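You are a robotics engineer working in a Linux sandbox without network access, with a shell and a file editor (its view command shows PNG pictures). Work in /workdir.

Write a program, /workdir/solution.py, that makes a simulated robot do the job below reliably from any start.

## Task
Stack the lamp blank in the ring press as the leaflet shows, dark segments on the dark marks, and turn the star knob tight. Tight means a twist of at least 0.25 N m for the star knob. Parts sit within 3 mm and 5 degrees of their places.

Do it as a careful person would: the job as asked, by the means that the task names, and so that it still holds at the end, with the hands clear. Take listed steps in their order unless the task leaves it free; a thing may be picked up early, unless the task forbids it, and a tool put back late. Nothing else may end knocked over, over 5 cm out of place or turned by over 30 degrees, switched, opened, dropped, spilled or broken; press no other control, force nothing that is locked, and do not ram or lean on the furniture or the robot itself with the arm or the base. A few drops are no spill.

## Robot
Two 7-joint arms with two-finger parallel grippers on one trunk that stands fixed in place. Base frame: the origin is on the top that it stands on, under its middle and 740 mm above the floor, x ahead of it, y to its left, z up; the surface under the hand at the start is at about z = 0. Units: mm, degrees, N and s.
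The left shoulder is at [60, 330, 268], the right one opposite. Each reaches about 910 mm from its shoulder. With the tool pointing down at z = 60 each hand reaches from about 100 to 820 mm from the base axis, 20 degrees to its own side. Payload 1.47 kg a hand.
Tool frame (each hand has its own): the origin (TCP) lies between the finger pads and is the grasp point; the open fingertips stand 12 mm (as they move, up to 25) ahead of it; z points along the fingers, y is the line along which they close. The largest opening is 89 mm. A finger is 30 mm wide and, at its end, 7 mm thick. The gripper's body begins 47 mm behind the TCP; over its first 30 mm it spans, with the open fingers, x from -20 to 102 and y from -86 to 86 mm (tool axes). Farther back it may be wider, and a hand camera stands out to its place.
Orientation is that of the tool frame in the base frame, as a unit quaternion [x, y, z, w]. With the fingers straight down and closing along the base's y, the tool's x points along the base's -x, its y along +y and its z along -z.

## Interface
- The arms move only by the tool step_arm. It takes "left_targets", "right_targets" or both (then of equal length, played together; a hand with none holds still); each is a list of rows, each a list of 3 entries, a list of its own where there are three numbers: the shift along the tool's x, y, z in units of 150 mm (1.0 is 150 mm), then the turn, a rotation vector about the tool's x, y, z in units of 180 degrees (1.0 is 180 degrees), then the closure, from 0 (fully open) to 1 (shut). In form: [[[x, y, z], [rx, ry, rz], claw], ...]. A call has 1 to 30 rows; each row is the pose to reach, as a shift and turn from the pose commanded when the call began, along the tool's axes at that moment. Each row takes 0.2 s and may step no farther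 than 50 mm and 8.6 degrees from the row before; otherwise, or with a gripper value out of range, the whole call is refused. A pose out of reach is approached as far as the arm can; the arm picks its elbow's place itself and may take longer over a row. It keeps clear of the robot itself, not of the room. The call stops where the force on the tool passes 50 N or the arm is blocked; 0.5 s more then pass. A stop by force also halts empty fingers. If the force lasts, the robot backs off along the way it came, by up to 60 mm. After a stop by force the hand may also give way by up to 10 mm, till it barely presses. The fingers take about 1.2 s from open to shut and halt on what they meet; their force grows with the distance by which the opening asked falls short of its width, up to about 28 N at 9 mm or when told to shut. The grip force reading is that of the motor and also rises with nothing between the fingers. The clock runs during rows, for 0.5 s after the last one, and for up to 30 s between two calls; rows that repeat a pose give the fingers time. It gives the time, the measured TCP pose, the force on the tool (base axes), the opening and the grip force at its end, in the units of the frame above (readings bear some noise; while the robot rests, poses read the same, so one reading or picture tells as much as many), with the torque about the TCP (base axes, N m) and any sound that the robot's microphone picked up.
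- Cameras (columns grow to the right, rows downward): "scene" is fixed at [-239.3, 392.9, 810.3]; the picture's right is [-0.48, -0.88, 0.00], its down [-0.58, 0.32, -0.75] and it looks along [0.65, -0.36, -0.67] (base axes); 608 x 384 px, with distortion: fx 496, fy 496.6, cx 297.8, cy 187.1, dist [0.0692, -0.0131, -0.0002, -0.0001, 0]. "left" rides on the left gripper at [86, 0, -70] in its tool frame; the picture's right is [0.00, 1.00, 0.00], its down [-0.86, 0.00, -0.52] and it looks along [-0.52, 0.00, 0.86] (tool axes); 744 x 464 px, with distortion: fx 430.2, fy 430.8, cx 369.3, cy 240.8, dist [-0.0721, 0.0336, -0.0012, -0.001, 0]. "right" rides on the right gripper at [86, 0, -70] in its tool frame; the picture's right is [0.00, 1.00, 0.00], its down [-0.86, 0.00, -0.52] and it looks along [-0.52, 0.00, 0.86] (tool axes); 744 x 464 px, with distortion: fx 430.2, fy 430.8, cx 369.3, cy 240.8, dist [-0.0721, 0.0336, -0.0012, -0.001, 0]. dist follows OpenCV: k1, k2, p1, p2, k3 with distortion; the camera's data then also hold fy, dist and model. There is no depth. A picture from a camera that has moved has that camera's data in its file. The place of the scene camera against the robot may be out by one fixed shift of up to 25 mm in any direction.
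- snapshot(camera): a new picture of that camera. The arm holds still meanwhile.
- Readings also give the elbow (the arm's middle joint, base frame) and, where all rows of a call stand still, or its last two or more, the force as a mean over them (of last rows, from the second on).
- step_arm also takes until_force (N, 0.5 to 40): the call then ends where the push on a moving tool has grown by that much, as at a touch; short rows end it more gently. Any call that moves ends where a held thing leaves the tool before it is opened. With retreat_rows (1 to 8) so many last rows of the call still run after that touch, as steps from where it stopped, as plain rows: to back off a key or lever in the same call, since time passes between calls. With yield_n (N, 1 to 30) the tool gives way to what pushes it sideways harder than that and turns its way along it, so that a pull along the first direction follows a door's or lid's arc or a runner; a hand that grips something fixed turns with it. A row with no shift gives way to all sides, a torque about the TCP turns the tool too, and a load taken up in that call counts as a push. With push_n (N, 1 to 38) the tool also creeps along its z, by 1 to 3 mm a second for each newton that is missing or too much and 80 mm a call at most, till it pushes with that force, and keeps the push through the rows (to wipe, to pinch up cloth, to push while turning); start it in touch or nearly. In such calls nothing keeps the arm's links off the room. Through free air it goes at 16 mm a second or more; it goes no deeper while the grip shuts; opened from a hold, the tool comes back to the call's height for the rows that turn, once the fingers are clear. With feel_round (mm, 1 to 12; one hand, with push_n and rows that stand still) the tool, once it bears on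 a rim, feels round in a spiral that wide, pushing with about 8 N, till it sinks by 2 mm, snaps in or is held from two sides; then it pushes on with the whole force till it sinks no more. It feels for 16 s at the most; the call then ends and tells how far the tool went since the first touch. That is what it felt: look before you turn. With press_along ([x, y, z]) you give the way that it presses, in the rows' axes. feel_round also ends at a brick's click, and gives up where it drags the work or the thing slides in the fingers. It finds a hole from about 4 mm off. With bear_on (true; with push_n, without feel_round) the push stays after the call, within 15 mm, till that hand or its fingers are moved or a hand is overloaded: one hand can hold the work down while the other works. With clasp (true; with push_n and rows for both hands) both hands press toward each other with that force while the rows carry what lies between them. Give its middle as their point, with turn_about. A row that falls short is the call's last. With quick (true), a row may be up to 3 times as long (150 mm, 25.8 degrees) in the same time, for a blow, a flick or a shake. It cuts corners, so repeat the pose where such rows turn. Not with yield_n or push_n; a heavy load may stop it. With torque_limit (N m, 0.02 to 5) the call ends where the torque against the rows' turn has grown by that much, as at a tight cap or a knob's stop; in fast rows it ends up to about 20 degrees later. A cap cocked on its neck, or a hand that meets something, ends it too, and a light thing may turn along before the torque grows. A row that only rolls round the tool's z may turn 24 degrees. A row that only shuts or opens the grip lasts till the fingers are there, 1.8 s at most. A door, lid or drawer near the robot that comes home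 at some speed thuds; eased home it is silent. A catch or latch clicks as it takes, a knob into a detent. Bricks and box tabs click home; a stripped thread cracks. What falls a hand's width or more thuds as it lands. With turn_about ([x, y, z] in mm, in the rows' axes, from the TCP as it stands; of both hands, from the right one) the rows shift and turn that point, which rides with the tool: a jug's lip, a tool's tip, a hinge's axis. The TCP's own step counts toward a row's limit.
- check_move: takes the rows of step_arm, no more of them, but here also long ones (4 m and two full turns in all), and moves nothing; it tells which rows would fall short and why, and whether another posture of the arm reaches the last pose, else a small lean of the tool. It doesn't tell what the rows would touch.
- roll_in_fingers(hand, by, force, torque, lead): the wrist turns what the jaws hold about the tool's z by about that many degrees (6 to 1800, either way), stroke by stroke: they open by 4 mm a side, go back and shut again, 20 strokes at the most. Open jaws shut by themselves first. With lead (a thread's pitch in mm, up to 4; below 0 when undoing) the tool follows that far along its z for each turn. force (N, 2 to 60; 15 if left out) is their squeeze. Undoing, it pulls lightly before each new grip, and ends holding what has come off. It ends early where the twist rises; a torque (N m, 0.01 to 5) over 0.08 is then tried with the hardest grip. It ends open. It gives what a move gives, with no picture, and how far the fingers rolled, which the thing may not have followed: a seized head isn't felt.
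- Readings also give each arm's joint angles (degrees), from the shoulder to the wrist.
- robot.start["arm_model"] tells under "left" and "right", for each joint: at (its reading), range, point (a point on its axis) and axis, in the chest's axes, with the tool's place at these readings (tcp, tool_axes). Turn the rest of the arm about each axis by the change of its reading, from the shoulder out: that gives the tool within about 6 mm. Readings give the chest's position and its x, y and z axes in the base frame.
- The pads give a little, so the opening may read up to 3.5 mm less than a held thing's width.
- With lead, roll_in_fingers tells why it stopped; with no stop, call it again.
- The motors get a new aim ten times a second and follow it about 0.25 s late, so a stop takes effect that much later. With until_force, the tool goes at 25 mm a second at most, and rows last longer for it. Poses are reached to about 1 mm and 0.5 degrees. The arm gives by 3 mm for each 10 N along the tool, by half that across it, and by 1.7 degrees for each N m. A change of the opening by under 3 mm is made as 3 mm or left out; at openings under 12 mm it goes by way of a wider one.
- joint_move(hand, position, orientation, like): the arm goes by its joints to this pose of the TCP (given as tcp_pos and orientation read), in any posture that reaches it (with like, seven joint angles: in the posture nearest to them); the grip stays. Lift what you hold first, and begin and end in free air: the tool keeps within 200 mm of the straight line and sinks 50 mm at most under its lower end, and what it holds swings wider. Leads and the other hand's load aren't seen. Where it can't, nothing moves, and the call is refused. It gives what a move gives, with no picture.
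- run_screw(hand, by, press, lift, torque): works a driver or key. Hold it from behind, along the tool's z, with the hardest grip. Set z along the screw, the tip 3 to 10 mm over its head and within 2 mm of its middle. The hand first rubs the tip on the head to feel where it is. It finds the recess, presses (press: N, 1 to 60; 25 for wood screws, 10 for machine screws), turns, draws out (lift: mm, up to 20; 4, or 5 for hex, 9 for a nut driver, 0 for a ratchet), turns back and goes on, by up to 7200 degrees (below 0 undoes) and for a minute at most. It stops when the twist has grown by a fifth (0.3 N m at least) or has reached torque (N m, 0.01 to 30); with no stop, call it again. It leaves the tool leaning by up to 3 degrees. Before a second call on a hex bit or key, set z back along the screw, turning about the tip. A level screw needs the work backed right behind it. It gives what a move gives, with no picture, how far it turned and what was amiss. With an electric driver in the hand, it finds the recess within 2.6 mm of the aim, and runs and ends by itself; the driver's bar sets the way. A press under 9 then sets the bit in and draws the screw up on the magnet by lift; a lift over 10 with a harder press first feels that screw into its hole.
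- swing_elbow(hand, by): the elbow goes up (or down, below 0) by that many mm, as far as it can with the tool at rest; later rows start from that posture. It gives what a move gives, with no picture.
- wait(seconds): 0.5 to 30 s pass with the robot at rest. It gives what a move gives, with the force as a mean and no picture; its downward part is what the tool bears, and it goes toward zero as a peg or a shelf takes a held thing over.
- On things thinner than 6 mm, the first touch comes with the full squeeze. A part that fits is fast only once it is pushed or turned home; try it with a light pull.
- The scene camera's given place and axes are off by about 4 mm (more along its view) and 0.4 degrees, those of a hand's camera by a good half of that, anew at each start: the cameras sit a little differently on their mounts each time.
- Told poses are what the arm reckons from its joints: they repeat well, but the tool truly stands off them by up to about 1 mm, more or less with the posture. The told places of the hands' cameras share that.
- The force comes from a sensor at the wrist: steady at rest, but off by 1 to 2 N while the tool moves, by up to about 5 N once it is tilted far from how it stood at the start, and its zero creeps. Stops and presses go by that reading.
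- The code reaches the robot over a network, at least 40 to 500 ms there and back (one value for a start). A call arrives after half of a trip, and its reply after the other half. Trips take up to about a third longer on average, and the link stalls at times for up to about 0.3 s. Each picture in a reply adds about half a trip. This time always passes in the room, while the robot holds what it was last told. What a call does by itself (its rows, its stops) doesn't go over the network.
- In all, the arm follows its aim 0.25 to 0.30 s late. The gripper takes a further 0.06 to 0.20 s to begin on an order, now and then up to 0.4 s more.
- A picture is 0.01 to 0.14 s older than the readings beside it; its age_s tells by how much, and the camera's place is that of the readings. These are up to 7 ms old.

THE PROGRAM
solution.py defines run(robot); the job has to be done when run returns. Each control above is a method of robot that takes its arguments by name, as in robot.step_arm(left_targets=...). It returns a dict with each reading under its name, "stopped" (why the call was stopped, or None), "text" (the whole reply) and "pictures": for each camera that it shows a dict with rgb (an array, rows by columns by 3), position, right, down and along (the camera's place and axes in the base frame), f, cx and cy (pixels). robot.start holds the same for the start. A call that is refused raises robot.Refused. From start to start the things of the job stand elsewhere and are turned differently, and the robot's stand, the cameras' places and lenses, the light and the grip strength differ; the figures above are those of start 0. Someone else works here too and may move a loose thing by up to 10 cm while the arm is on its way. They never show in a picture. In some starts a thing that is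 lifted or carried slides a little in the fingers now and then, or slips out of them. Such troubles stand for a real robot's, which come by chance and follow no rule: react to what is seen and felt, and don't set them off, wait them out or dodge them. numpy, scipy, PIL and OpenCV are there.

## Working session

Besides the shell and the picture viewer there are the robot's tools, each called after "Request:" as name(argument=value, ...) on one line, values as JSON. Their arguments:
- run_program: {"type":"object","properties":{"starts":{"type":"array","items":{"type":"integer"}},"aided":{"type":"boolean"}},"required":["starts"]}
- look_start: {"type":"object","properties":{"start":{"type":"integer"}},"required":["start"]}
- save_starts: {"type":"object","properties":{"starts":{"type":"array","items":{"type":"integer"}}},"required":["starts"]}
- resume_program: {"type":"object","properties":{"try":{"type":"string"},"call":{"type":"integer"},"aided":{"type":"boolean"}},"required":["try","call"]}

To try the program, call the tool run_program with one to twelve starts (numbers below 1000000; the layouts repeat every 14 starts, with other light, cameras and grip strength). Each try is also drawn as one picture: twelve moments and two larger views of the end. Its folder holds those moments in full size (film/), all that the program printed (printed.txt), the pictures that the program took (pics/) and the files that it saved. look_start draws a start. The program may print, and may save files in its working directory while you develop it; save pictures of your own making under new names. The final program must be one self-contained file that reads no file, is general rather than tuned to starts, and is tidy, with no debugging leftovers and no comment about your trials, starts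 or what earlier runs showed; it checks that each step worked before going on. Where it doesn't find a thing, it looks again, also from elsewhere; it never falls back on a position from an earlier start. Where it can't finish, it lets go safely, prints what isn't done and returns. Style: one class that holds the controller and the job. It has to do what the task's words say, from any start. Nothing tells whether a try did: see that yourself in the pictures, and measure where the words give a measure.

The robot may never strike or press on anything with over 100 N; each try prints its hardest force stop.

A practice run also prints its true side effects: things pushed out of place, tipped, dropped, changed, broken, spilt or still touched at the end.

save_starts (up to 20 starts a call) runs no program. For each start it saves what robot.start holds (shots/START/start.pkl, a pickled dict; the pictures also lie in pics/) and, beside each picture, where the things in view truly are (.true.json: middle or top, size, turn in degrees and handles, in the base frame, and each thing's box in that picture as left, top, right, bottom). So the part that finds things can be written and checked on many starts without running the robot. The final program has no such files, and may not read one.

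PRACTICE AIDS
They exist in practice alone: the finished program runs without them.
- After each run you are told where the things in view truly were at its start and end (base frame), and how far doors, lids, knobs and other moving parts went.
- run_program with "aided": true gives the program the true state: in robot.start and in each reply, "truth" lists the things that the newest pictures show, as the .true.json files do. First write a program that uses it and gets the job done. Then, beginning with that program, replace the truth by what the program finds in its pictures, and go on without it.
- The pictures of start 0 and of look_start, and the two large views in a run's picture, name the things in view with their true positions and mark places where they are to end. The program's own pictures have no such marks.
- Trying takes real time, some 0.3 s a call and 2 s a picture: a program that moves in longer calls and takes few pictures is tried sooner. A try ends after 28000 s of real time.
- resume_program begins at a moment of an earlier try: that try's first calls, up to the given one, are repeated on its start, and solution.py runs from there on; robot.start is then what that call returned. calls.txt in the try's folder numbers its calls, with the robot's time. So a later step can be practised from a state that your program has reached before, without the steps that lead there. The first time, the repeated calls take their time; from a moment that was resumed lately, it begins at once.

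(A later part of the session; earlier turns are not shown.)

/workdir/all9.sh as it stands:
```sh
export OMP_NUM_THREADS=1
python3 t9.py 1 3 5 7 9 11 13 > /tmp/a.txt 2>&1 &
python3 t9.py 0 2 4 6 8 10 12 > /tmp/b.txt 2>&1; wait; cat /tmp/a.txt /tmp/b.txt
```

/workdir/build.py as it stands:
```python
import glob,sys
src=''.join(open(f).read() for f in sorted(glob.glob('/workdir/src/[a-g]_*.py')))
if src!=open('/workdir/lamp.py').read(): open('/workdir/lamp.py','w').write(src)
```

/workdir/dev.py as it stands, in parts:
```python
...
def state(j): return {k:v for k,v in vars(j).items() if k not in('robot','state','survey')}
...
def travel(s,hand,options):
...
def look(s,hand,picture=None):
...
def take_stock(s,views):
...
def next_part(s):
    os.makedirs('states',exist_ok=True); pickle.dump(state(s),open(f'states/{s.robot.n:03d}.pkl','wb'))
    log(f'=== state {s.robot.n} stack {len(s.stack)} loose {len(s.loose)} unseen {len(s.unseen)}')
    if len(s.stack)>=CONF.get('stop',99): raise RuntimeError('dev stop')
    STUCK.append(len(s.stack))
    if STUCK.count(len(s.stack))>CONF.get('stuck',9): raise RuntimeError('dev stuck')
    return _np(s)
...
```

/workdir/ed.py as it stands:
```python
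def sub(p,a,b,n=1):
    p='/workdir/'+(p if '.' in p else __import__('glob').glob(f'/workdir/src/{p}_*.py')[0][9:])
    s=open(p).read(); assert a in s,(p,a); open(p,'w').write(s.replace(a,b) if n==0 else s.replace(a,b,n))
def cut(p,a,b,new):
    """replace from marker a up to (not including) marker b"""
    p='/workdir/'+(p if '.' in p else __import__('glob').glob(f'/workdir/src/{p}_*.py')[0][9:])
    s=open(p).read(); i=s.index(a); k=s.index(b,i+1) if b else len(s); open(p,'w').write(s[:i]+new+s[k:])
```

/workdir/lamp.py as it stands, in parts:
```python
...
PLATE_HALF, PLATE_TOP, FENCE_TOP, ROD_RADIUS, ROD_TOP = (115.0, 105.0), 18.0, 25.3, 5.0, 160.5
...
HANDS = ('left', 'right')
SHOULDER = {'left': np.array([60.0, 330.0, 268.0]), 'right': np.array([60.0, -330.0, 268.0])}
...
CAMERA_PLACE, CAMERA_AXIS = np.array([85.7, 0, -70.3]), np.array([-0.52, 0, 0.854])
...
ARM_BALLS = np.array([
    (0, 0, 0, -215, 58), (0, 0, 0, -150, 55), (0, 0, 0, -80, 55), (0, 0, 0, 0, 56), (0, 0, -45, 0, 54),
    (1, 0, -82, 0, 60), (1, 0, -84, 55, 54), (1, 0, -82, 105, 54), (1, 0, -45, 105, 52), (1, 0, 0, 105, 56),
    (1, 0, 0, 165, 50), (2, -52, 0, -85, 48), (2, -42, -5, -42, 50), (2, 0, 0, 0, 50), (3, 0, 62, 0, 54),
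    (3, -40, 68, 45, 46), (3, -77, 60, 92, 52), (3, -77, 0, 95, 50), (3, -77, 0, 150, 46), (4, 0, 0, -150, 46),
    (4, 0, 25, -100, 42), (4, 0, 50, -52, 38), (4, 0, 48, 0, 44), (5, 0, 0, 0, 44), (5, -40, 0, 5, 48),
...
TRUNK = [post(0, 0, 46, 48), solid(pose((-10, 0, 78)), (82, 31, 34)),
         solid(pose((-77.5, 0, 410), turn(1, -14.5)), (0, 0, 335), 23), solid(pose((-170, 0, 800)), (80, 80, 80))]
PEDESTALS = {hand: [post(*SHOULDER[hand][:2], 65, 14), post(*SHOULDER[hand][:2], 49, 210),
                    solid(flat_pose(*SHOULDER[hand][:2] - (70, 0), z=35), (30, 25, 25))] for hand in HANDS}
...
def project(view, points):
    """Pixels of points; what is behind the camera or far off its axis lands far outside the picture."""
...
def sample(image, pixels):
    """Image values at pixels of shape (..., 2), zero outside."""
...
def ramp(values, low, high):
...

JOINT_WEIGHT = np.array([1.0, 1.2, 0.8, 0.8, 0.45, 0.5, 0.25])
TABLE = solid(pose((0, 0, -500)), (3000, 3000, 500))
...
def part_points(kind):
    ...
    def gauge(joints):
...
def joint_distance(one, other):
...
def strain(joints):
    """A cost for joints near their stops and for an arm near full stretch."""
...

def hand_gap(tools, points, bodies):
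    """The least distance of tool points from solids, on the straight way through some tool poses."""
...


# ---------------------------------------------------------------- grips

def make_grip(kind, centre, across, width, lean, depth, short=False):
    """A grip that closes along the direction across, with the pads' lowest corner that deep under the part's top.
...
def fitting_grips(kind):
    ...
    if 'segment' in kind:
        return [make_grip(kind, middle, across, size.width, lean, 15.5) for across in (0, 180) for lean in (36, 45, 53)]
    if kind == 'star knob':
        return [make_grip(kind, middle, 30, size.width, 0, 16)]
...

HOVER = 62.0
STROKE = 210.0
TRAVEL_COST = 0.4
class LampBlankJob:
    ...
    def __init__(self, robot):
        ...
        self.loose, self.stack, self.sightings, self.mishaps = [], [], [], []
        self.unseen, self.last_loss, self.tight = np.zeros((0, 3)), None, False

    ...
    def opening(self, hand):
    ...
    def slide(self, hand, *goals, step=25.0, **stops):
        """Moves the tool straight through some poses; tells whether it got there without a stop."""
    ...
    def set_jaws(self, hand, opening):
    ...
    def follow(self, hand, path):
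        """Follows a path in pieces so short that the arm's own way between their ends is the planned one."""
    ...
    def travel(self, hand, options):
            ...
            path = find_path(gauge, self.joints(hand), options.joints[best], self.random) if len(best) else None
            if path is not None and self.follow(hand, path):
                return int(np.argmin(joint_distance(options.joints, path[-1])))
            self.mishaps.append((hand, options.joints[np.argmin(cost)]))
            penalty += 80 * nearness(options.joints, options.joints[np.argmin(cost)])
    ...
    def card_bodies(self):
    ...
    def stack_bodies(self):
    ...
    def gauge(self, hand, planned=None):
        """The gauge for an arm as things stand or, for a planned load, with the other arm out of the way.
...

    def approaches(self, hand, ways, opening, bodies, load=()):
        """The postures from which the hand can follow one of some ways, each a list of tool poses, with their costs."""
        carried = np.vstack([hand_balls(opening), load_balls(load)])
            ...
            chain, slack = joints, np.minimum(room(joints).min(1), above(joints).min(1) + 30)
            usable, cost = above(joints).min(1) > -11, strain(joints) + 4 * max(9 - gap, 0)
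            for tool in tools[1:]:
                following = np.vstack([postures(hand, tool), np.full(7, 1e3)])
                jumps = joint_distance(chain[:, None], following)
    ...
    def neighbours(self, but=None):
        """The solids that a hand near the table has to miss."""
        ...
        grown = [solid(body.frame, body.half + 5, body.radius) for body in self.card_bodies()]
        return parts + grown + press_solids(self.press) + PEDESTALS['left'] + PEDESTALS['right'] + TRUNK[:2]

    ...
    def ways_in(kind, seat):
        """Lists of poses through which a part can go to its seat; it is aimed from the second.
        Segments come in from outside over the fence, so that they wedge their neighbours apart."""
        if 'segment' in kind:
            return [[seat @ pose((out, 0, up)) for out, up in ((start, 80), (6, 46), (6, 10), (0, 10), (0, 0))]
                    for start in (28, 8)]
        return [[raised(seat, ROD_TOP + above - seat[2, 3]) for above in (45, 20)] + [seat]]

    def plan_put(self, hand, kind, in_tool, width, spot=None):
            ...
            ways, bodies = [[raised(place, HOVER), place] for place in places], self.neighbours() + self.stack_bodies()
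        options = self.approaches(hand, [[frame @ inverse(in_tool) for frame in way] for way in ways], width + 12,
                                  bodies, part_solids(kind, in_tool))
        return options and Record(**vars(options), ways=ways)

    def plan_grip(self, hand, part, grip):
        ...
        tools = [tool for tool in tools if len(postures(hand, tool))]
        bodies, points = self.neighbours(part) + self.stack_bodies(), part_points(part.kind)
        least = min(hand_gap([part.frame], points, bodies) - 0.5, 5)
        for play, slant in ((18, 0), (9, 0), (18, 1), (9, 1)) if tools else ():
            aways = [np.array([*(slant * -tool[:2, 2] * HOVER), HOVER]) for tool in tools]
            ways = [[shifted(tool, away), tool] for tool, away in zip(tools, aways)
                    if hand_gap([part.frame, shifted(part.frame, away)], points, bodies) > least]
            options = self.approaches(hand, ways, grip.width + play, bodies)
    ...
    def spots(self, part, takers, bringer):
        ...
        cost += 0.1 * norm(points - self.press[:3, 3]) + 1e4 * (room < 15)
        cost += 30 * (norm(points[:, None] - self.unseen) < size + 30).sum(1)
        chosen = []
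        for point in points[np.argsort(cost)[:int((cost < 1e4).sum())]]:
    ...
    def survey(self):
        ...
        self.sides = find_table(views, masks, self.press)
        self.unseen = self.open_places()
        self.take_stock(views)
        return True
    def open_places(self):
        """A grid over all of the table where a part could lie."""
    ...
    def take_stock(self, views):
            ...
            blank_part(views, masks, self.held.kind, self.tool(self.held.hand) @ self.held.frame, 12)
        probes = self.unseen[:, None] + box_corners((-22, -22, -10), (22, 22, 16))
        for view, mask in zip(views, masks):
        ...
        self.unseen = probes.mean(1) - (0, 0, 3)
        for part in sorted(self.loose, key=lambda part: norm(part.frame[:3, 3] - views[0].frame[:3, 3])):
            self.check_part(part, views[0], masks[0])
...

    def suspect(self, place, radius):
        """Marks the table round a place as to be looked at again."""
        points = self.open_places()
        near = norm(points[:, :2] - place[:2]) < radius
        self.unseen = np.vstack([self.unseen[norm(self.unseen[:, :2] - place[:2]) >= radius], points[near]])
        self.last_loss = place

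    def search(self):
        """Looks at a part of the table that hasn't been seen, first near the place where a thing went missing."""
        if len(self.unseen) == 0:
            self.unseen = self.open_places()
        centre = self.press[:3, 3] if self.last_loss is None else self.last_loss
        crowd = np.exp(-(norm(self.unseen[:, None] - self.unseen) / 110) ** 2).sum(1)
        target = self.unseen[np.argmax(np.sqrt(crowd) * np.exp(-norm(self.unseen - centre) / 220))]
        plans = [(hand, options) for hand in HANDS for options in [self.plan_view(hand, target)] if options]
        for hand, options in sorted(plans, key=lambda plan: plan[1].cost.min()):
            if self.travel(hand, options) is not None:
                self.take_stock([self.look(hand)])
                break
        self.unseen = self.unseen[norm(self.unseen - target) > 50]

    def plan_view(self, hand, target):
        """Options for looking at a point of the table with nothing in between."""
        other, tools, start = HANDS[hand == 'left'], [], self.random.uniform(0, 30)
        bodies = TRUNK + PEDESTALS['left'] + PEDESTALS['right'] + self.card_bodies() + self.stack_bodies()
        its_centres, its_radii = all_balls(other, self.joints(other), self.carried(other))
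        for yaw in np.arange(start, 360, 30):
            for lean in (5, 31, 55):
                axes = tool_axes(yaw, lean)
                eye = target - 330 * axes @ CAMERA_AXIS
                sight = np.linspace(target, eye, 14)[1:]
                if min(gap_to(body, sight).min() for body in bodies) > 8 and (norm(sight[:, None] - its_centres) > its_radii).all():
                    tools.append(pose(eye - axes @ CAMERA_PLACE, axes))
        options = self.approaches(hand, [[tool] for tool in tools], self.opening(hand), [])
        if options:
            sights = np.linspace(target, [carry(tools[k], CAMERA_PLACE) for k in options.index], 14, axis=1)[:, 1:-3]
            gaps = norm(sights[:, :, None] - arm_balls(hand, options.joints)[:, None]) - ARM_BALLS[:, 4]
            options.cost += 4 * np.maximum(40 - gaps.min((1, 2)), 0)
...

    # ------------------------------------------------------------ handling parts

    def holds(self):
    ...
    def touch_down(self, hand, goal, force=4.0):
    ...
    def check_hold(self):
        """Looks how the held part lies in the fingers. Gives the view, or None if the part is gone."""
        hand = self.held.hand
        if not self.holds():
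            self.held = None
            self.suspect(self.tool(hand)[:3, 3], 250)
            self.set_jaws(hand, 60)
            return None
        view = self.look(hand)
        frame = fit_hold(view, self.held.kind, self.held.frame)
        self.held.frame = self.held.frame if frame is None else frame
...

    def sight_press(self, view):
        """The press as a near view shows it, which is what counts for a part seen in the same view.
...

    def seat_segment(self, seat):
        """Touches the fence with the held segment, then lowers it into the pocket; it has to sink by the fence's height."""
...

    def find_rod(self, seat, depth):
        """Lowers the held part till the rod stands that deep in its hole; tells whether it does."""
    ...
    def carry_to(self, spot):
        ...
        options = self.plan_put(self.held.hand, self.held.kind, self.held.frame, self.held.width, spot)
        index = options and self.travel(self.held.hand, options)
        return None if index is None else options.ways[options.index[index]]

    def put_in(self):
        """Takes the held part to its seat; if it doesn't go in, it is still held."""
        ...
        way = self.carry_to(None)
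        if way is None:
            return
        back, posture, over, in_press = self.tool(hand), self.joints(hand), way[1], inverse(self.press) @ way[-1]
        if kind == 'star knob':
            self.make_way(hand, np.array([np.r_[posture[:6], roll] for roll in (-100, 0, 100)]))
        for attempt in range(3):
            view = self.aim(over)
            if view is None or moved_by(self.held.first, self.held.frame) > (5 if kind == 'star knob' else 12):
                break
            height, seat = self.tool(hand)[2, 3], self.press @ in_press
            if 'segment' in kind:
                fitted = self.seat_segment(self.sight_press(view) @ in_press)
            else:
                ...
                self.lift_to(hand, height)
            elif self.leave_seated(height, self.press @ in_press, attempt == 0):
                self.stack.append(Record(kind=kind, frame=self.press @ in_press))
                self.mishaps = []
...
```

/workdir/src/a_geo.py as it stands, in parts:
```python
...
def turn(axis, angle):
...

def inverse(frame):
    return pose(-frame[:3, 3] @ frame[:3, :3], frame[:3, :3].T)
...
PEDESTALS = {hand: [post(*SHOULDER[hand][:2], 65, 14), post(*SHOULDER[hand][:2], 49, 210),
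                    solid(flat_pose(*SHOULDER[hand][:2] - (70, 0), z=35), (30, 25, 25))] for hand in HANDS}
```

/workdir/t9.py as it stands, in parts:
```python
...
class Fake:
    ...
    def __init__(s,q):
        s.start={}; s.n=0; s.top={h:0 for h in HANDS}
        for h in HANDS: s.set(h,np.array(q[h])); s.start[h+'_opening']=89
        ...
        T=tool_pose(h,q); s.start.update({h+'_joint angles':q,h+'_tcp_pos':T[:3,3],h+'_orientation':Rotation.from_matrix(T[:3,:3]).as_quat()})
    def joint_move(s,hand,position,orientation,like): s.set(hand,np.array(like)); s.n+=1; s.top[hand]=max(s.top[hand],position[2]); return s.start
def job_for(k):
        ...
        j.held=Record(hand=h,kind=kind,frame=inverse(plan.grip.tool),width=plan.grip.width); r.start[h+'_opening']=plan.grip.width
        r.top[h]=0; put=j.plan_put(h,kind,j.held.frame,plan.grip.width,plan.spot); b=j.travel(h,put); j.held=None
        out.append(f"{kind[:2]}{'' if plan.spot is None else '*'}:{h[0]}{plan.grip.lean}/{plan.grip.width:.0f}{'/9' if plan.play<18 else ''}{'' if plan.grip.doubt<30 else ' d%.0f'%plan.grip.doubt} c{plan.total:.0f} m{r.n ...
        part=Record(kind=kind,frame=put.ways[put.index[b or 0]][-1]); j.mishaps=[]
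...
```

```bash
cd /workdir
cat > /tmp/e4.py <<'EOF'
from ed import *
sub('a','''def inverse(frame):''','''def levelled(frame):
    return flat_pose(*frame[:2, 3], yaw_of(frame), frame[2, 3])


def inverse(frame):''')
sub('a','''solid(flat_pose(*SHOULDER[hand][:2] - (70, 0), z=35), (30, 25, 25))] for hand in HANDS}
''','''solid(flat_pose(*SHOULDER[hand][:2] - (70, 0), z=35), (30, 25, 25))] for hand in HANDS}
# The robot keeps its hands 20 mm off a hull round each pedestal.
HULLS = [post(*SHOULDER[hand][:2], radius + 17.5, top + 12) for hand in HANDS for radius, top in ((61, 77), (49.5, 210))]
''')
sub('e','''        return [make_grip(kind, middle, across, size.width, lean, 15.5) for across in (0, 180) for lean in (36, 45, 53)]
''','''        return [make_grip(kind, np.array([0, side * aside]), 90 + 90 * side, size.width, lean, depth) for side in (-1, 1)
                for lean, depth, aside in ((36, 15.5, 0), (45, 15.5, 0), (50, 8, 12))]
''')
sub('e','''def hand_gap(''','''def lowered(hand, joints, in_tool, z):
    """The nearest posture in which a load hangs level with its foot at z, over the same place; else the same one."""
    load = tool_pose(hand, joints) @ in_tool
    tipping = np.cross(load[:3, 2], (0, 0, 1))
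    tool = pose((*load[:2, 3], z), Rotation.from_rotvec(tipping).as_matrix() @ load[:3, :3]) @ inverse(in_tool)
    near = np.vstack([postures(hand, tool, joints[6] + np.arange(-30, 31, 2.0), 12), np.full(7, 1e3)])
    distances = joint_distance(near, joints)
    return near[distances.argmin()] if distances.min() < 70 else joints


def low_path(hand, gauge, path, in_tool):
    """Bends a path so that its load stays level and low, as far as that leaves the path free."""
    points = [path[0]]
    for start, end in zip(path, path[1:]):
        length = norm(np.diff(link_frames(hand, np.linspace(start, end, 20))[0][:, 6], axis=0)).sum()
        points += list(np.linspace(start, end, int(max(length / 130, joint_distance(start, end) / 45)) + 2)[1:])
    first, last = (tool_pose(hand, joints) @ in_tool for joints in (path[0], path[-1]))
    floor = np.minimum(0, gauge(np.array(points)).min(0) - 3)
    for k in list(range(1, len(points) - 1)) * 2:
        load = tool_pose(hand, points[k]) @ in_tool
        z = max([HOVER + 8] + [end[2, 3] + 40 - apart(load, end) for end in (first, last) if end[2, 3] > 2 * HOVER])
        for height in z + np.array([0, 30, 70, 120]):
            joints = lowered(hand, points[k], in_tool, height) if height < load[2, 3] + 10 else points[k]
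            if (gauge(np.linspace(joints, [points[k - 1], points[k + 1]], 12).reshape(-1, 7)) >= floor).all():
                points[k] = joints
                break
    return points


def hand_gap(''')
sub('e','JOINT_WEIGHT =','HOVER = 62.0\nJOINT_WEIGHT =')
sub('f','HOVER = 62.0\n','')
sub('f','''            if path is not None and self.follow(hand, path):
                return int(np.argmin(joint_distance(options.joints, path[-1])))
''','''            loaded = self.held and self.held.hand == hand
            if path is not None and self.follow(hand, low_path(hand, gauge, path, self.held.frame) if loaded else path):
                return int(np.argmin(joint_distance(options.joints, path[-1])))
            if loaded and not self.holds():
                break
''')
sub('f','''    def approaches(self, hand, ways, opening, bodies, load=()):
        """The postures from which the hand can follow one of some ways, each a list of tool poses, with their costs."""''','''    def approaches(self, hand, ways, opening, bodies, load=(), tolls=None):
        """The postures from which the hand can follow one of some ways, each a list of tool poses, with their costs.
        The ways may have tolls, which add to these."""''')
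sub('f','''strain(joints) + 4 * max(9 - gap, 0)
''','''strain(joints) + 4 * max(9 - gap, 0)
            cost += 0 if tolls is None else tolls[index]
''')
sub('f','''        return parts + grown + press_solids(self.press) + PEDESTALS['left'] + PEDESTALS['right'] + TRUNK[:2]''','''        return parts + grown + press_solids(self.press) + PEDESTALS['left'] + PEDESTALS['right'] + HULLS + TRUNK[:2]''')
sub('f','''        Segments come in from outside over the fence, so that they wedge their neighbours apart."""
        if 'segment' in kind:
            return [[seat @ pose((out, 0, up)) for out, up in ((start, 80), (6, 46), (6, 10), (0, 10), (0, 0))]
                    for start in (28, 8)]
''','''        Segments come in from outside over the fence, so that they wedge their neighbours apart; where room is short
        out there, they lean in a little."""
        if 'segment' in kind:
            return [[seat @ pose((x, 0, z), turn(1, -tip)) for x, z in ((start, 80), (out, 46), (out, 8), (0, 8), (0, 0))]
                    for start, out, tip in ((28, 6, 0), (8, 6, 0), (3, 3, 3.5))]
''')
sub('f','''bodies, part_solids(kind, in_tool))
''','''bodies, part_solids(kind, in_tool), [12 * tilt_of(way[-1]) for way in ways])
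''')
sub('f','''for way in ways], width + 12,''','''for way in ways], width + 2,''')
sub('f','''        bodies, points = self.neighbours(part) + self.stack_bodies(), part_points(part.kind)
        least = min(hand_gap([part.frame], points, bodies) - 0.5, 5)
''','''        bodies, points = self.neighbours(part) + self.stack_bodies(), part_points(part.kind)
        real = [body for body in bodies if not any(body is hull for hull in HULLS)]
        least = min(hand_gap([part.frame], points, real) - 0.5, 5)
''')
sub('f','shifted(part.frame, away)], points, bodies) > least]','shifted(part.frame, away)], points, real) > least]')
sub('f','''        cost += 30 * (norm(points[:, None] - self.unseen) < size + 30).sum(1)
''','''        cost += 30 * (norm(points[:, None] - self.places[self.unseen > 0.5]) < size + 30).sum(1)
''')
sub('f','self.unseen, self.last_loss, self.tight = np.zeros((0, 3)), None, False','self.places, self.unseen, self.tight = np.zeros((0, 3)), np.zeros(0), False')
sub('g','''        self.unseen = self.open_places()
        self.take_stock''','''        self.places = self.open_places()
        self.unseen = np.ones(len(self.places))
        self.take_stock''')
cut('g','        probes = self.unseen[:, None]','        for part in sorted(self.loose','''        probes = self.places[:, None] + box_corners((-22, -22, -10), (22, 22, 16))
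        for view, mask in zip(views, masks):
            shown = ramp((sample(mask, project(view, probes)) > 0).mean(1), 0.6, 0.9)
            self.unseen *= 1 - shown * sureness(view.frame[:3, 3], self.places)
''')
cut('g','    def suspect(','    # ------------------------------------------------------------ handling parts','''    def suspect(self, place, radius):
        """Marks the table round a place as to be looked at again."""
        self.unseen = np.maximum(self.unseen, 20 * np.exp(-2 * norm(self.places[:, :2] - place[:2]) / (0.6 * radius)))

    def search(self):
        """Takes the look that is likeliest to show a missing part, by what hasn't been seen well of the table."""
        odds = self.unseen * np.exp(-(norm(self.places - self.press[:3, 3]) / 500) ** 2)
        crowd, targets = np.exp(-(norm(self.places[:, None] - self.places) / 120) ** 2) @ odds, []
        for _ in range(4):
            targets.append(self.places[crowd.argmax()])
            crowd *= norm(self.places - targets[-1]) > 220
        tools = [viewing_pose(target, yaw, lean, 330) for target in targets for lean in (5, 31, 55)
                 for yaw in np.arange(self.random.uniform(0, 30), 360, 30)]
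        bodies = TRUNK + PEDESTALS['left'] + PEDESTALS['right'] + self.card_bodies() + self.stack_bodies()
        shown = np.array([in_sight(tool, self.places, bodies) for tool in tools])
        index, view = self.look_from(tools, 500 * (1 - shown @ odds / (shown @ odds).max()))
        if view is not None:
            self.take_stock([view])
        self.unseen *= 1 - 0.6 * shown[np.argmax(shown @ odds) if view is None else index]

    def look_from(self, tools, tolls):
        """Looks with either hand from the best of some tool poses. Gives its index and the view, or None for both."""
        plans = []
        for hand in HANDS:
            options = self.approaches(hand, [[tool] for tool in tools], self.opening(hand), [], tolls=tolls)
            if options:
                sights = np.array([carry(tools[k], CAMERA_PLACE + np.outer(range(90, 331, 40), CAMERA_AXIS)) for k in options.index])
                gaps = norm(sights[:, :, None] - arm_balls(hand, options.joints)[:, None]) - ARM_BALLS[:, 4]
                options.cost += 3 * np.maximum(60 - gaps.min((1, 2)), 0)
                plans.append(((options.cost + TRAVEL_COST * joint_distance(options.joints, self.joints(hand))).min(), hand, options))
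        for _, hand, options in sorted(plans, key=lambda plan: plan[0]):
            index = self.travel(hand, options)
            if index is not None:
                return options.index[index], self.look(hand)
        return None, None

''')
sub('e','''# ---------------------------------------------------------------- grips''','''# ---------------------------------------------------------------- places to look from

def viewing_pose(target, yaw, lean, distance):
    """A tool pose in which the hand's camera looks at a point from a distance."""
    axes = tool_axes(yaw, lean)
    return pose(target - axes @ (distance * CAMERA_AXIS + CAMERA_PLACE), axes)


def sureness(eye, places):
    """The chance that a part in plain view at each of some places is found."""
    return 0.97 - 0.8 * ramp(norm(places - eye), 400, 900)


def in_sight(tool, places, bodies):
    """For each of some places, the chance that a part there is found from a tool pose, with solids in the way."""
    eye = carry(tool, CAMERA_PLACE)
    x, y, z = ((places - eye) @ tool[:3, :3] @ turn(1, -31.3)).T
    inside = np.flatnonzero((np.abs(y) < 0.75 * z) & (x < 0.45 * z) & (x > -0.3 * z))
    sights = np.linspace(places[inside], eye, 12)[1:]
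    free = np.min([gap_to(body, sights).min(0) for body in bodies], 0) > 12
    return np.isin(np.arange(len(places)), inside[free]) * sureness(eye, places)


# ---------------------------------------------------------------- grips''')
cut('g','    def seat_segment(','    def find_rod(','''    def seat_segment(self, over_fence, seat):
        """Touches the fence with the held segment, then lowers it into the pocket; it has to sink by the fence's height."""
        hand, rim = self.held.hand, FENCE_TOP - PLATE_TOP
        outside, inside = (raised(frame, seat[2, 3] - frame[2, 3]) @ inverse(self.held.frame) for frame in (over_fence, seat))
        self.slide(hand, raised(outside, 32))
        level = self.touch_down(hand, raised(outside, rim), 3)
        if level > 8:
            return False
        if not self.state['stopped']:
            return self.touch_down(hand, outside) < 2.5
        self.slide(hand, raised(outside, level + rim + 3), raised(inside, level + rim + 3), step=1.5, until_force=8)
        if self.touch_down(hand, raised(inside, level)) > 3 and self.state['stopped']:
            self.feel_round(hand, 3)
        return self.tool(hand)[2, 3] < inside[2, 3] + level + 3

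''')
sub('g','''        back, posture, over, in_press = self.tool(hand), self.joints(hand), way[1], inverse(self.press) @ way[-1]
''','''        back, posture, way = self.tool(hand), self.joints(hand), inverse(self.press) @ np.array(way)
''')
sub('g','view = self.aim(over)\n            if view is None or moved_by(self.held.first','view = self.aim(self.press @ way[1])\n            if view is None or moved_by(self.held.first')
sub('g','self.tool(hand)[2, 3], self.press @ in_press\n','self.tool(hand)[2, 3], levelled(self.press @ way[-1])\n')
sub('g','self.seat_segment(self.sight_press(view) @ in_press)','self.seat_segment(*self.sight_press(view) @ way[[2, -1]])')
sub('g','''self.leave_seated(height, self.press @ in_press, attempt == 0):
                self.stack.append(Record(kind=kind, frame=self.press @ in_press))''','''self.leave_seated(height, seat, attempt == 0):
                self.stack.append(Record(kind=kind, frame=levelled(self.press @ way[-1])))''')
sub('g','''        index = options and self.travel(self.held.hand, options)
''','''        index = options and self.travel(self.held.hand, options)
        if not self.holds():
            self.lose()
''')
sub('g','''        return None if index is None else options.ways''','''        return None if index is None or not self.held else options.ways''')
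sub('g','''        hand = self.held.hand
        if not self.holds():
            self.held = None
            self.suspect(self.tool(hand)[:3, 3], 250)
            self.set_jaws(hand, 60)
            return None
        view = self.look(hand)
''','''        if not self.holds():
            return self.lose()
        view = self.look(self.held.hand)
''')
sub('g','''    def sight_press(''','''    def lose(self):
        """Notes that the held part has left the fingers."""
        hand, self.held = self.held.hand, None
        self.suspect(self.tool(hand)[:3, 3], 250)
        self.set_jaws(hand, 60)

    def sight_press(''')
sub('g','''            if way is None:
                continue
            view = self.aim(raised(way[-1], 45))
            if view is None:
                return
            self.take_stock([view])
''','''            view = way and self.aim(raised(way[-1], 45))
            if not self.held:
                return
            if not view:
                continue
            self.take_stock([view])
''')
sub('dev.py','unseen {len(s.unseen)}','unseen {s.unseen.sum():.0f}')
sub('dev.py',"CONF.get('stuck',9)","CONF.get('stuck',12)")
sub('t9.py',"s.top[hand]=max(s.top[hand],position[2])","s.top[hand]=max(s.top[hand],position[2]); s.z.append(round(position[2]))")
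sub('t9.py',"s.start={}; s.n=0;","s.start={}; s.z=[]; s.n=0;")
sub('t9.py',"r.top[h]=0; put","r.top[h]=0; r.z=[]; put")
sub('t9.py',"""+(f' Z{r.top[h]:.0f}' if r.top[h]>300 else '')""","""+(f' Z{r.z}' if r.top[h]>(190 if 'seg' in kind else 270) else '')""")
EOF
PYTHONPATH=. python3 /tmp/e4.py; python3 build.py; echo '{}' > conf.json; timeout 575 bash all9.sh
```

```text
1 74s 178 da*:r0/30 d54 c181 m22 Z[273, 273, 273, 232, 192, 146, 101, 101, 101, 101, 101, 171, 233, 221, 196, 101, 101, 101, 101, 93] NOPATH 7s | da*:r48/57 d58 c198 m2 NOPATH 7s | pa:r36/30 c98 m20 Z[109, 179, 203, 165, 133, 105, 109, 109, 137] | pa*:r38/30 c185 m10 | pa:r50/30 d88 c262 m14
3 46s 115 pa:l36/30 c42 m8 4s | pa*:r20/30 c150 m11 Z[104, 104, 134, 224, 212, 104, 96]
5 64s 148 da:r36/30 c55 m11 Z[360, 288, 255, 252, 169, 204, 198, 165, 137] | da:l36/30 c75 m15 Z[109, 109, 206, 226, 193, 137] | pa:r36/30 c58 m19 5s | pa*:r38/57 d43 c147 m16 17s
7 50s 110 da*:l-25/57 d132 c307 m11 12s | st*:r38/56 c54 m3 5s
9 39s 118 da:r36/30 c52 m6 Z[191, 189, 137] | da*:l38/57 d43 c136 m7 | st*:l56/56 d30 c158 m10
11 47s 135 da*:l56/57 d122 c353 m18 | pa:l36/30 c34 m11 Z[109, 179, 179, 204, 179, 225, 156, 137] | pa:l36/30/9 c227 m10 | st*:r38/56 c75 m11
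13 45s 112 pa:l36/30 c42 m5 4s | pa*:l38/62 d43 c137 m14 | st*:l38/56 c75 m7
0 45s 123 da:r50/30 d88 c179 m10 | da*:l38/57 d43 c151 m11 | pa:r36/30 c28 m8 Z[147, 179, 198, 156, 137] | pa*:l38/57 d43 c204 m14 Z[178, 273, 102, 102, 102, 132, 213, 209, 102, 94] 5s
2 112s 198 da*:r38/30/9 c185 m15 | pa:l36/30 c61 m4 4s | pa*:l38/30 c162 m17 10s | pa:l36/30 c45 m7 Z[109, 109, 109, 192, 175, 137] | pa*:l38/30 c104 m18 40s | pa:l50/30 d88 c360 m5 4s | sm:l41/42 c173 m16
4 54s 156 da*:l56/57 d70 c206 m7 | pa:r36/30 c48 m17 Z[109, 139, 208, 197, 137] | st*:r38/56 c85 m6
6 44s 152 pa:r36/30 c39 m16 Z[104, 136, 276, 407, 476, 518, 501, 445, 109, 109, 139, 229, 160, 137] | pa:l36/30 c71 m24 Z[369, 572, 706, 748, 632, 474, 400, 341, 273, 163, 194, 109, 109, 137] | st:l0/56 c168 m19
8 38s 129 da:l36/30 c160 m16 Z[109, 189, 259, 265, 203, 109, 137] | pa*:l48/62 d58 c171 m9 | FAIL pale segment [array([ 16., 185.])] 0s
10 46s 116 da*:l38/62 d43 c152 m12 | pa:r36/30 c49 m16 4s
12 36s 103 pa:l36/30 c38 m8 4s | pa:l36/30 c43 m10 Z[109, 133, 179, 192, 212, 194, 137]
```

```bash
cd /workdir && ls && wc -l src/*.py
```

```text
__pycache__
all9.sh
build.py
cam.py
carve.py
collect.py
conf.json
dev.py
devlib.py
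ds.py
ed.py
ev.py
kin.py
lamp.py
lay.py
lk.py
maps.py
meas.py
ov.py
p1.py
p2.py
p3.py
pics
runs
s1.py
s2.py
s2a.py
s3.py
s4.py
s5.py
shots
solution.py
src
st
start0
t1.py
t10.py
t11.py
t12.py
t13.py
t14.py
t15.py
t16.py
t17.py
t18.py
t19.py
t2.py
t20.py
t21.py
t3.py
t4.py
t5.py
t6.py
t7.py
t8.py
t9.py
truth.py
   304 src/a_geo.py
   119 src/b_vis.py
   158 src/c_fit.py
   319 src/d_find.py
   237 src/e_plan.py
   344 src/f_job.py
   429 src/g_work.py
  1910 total
```

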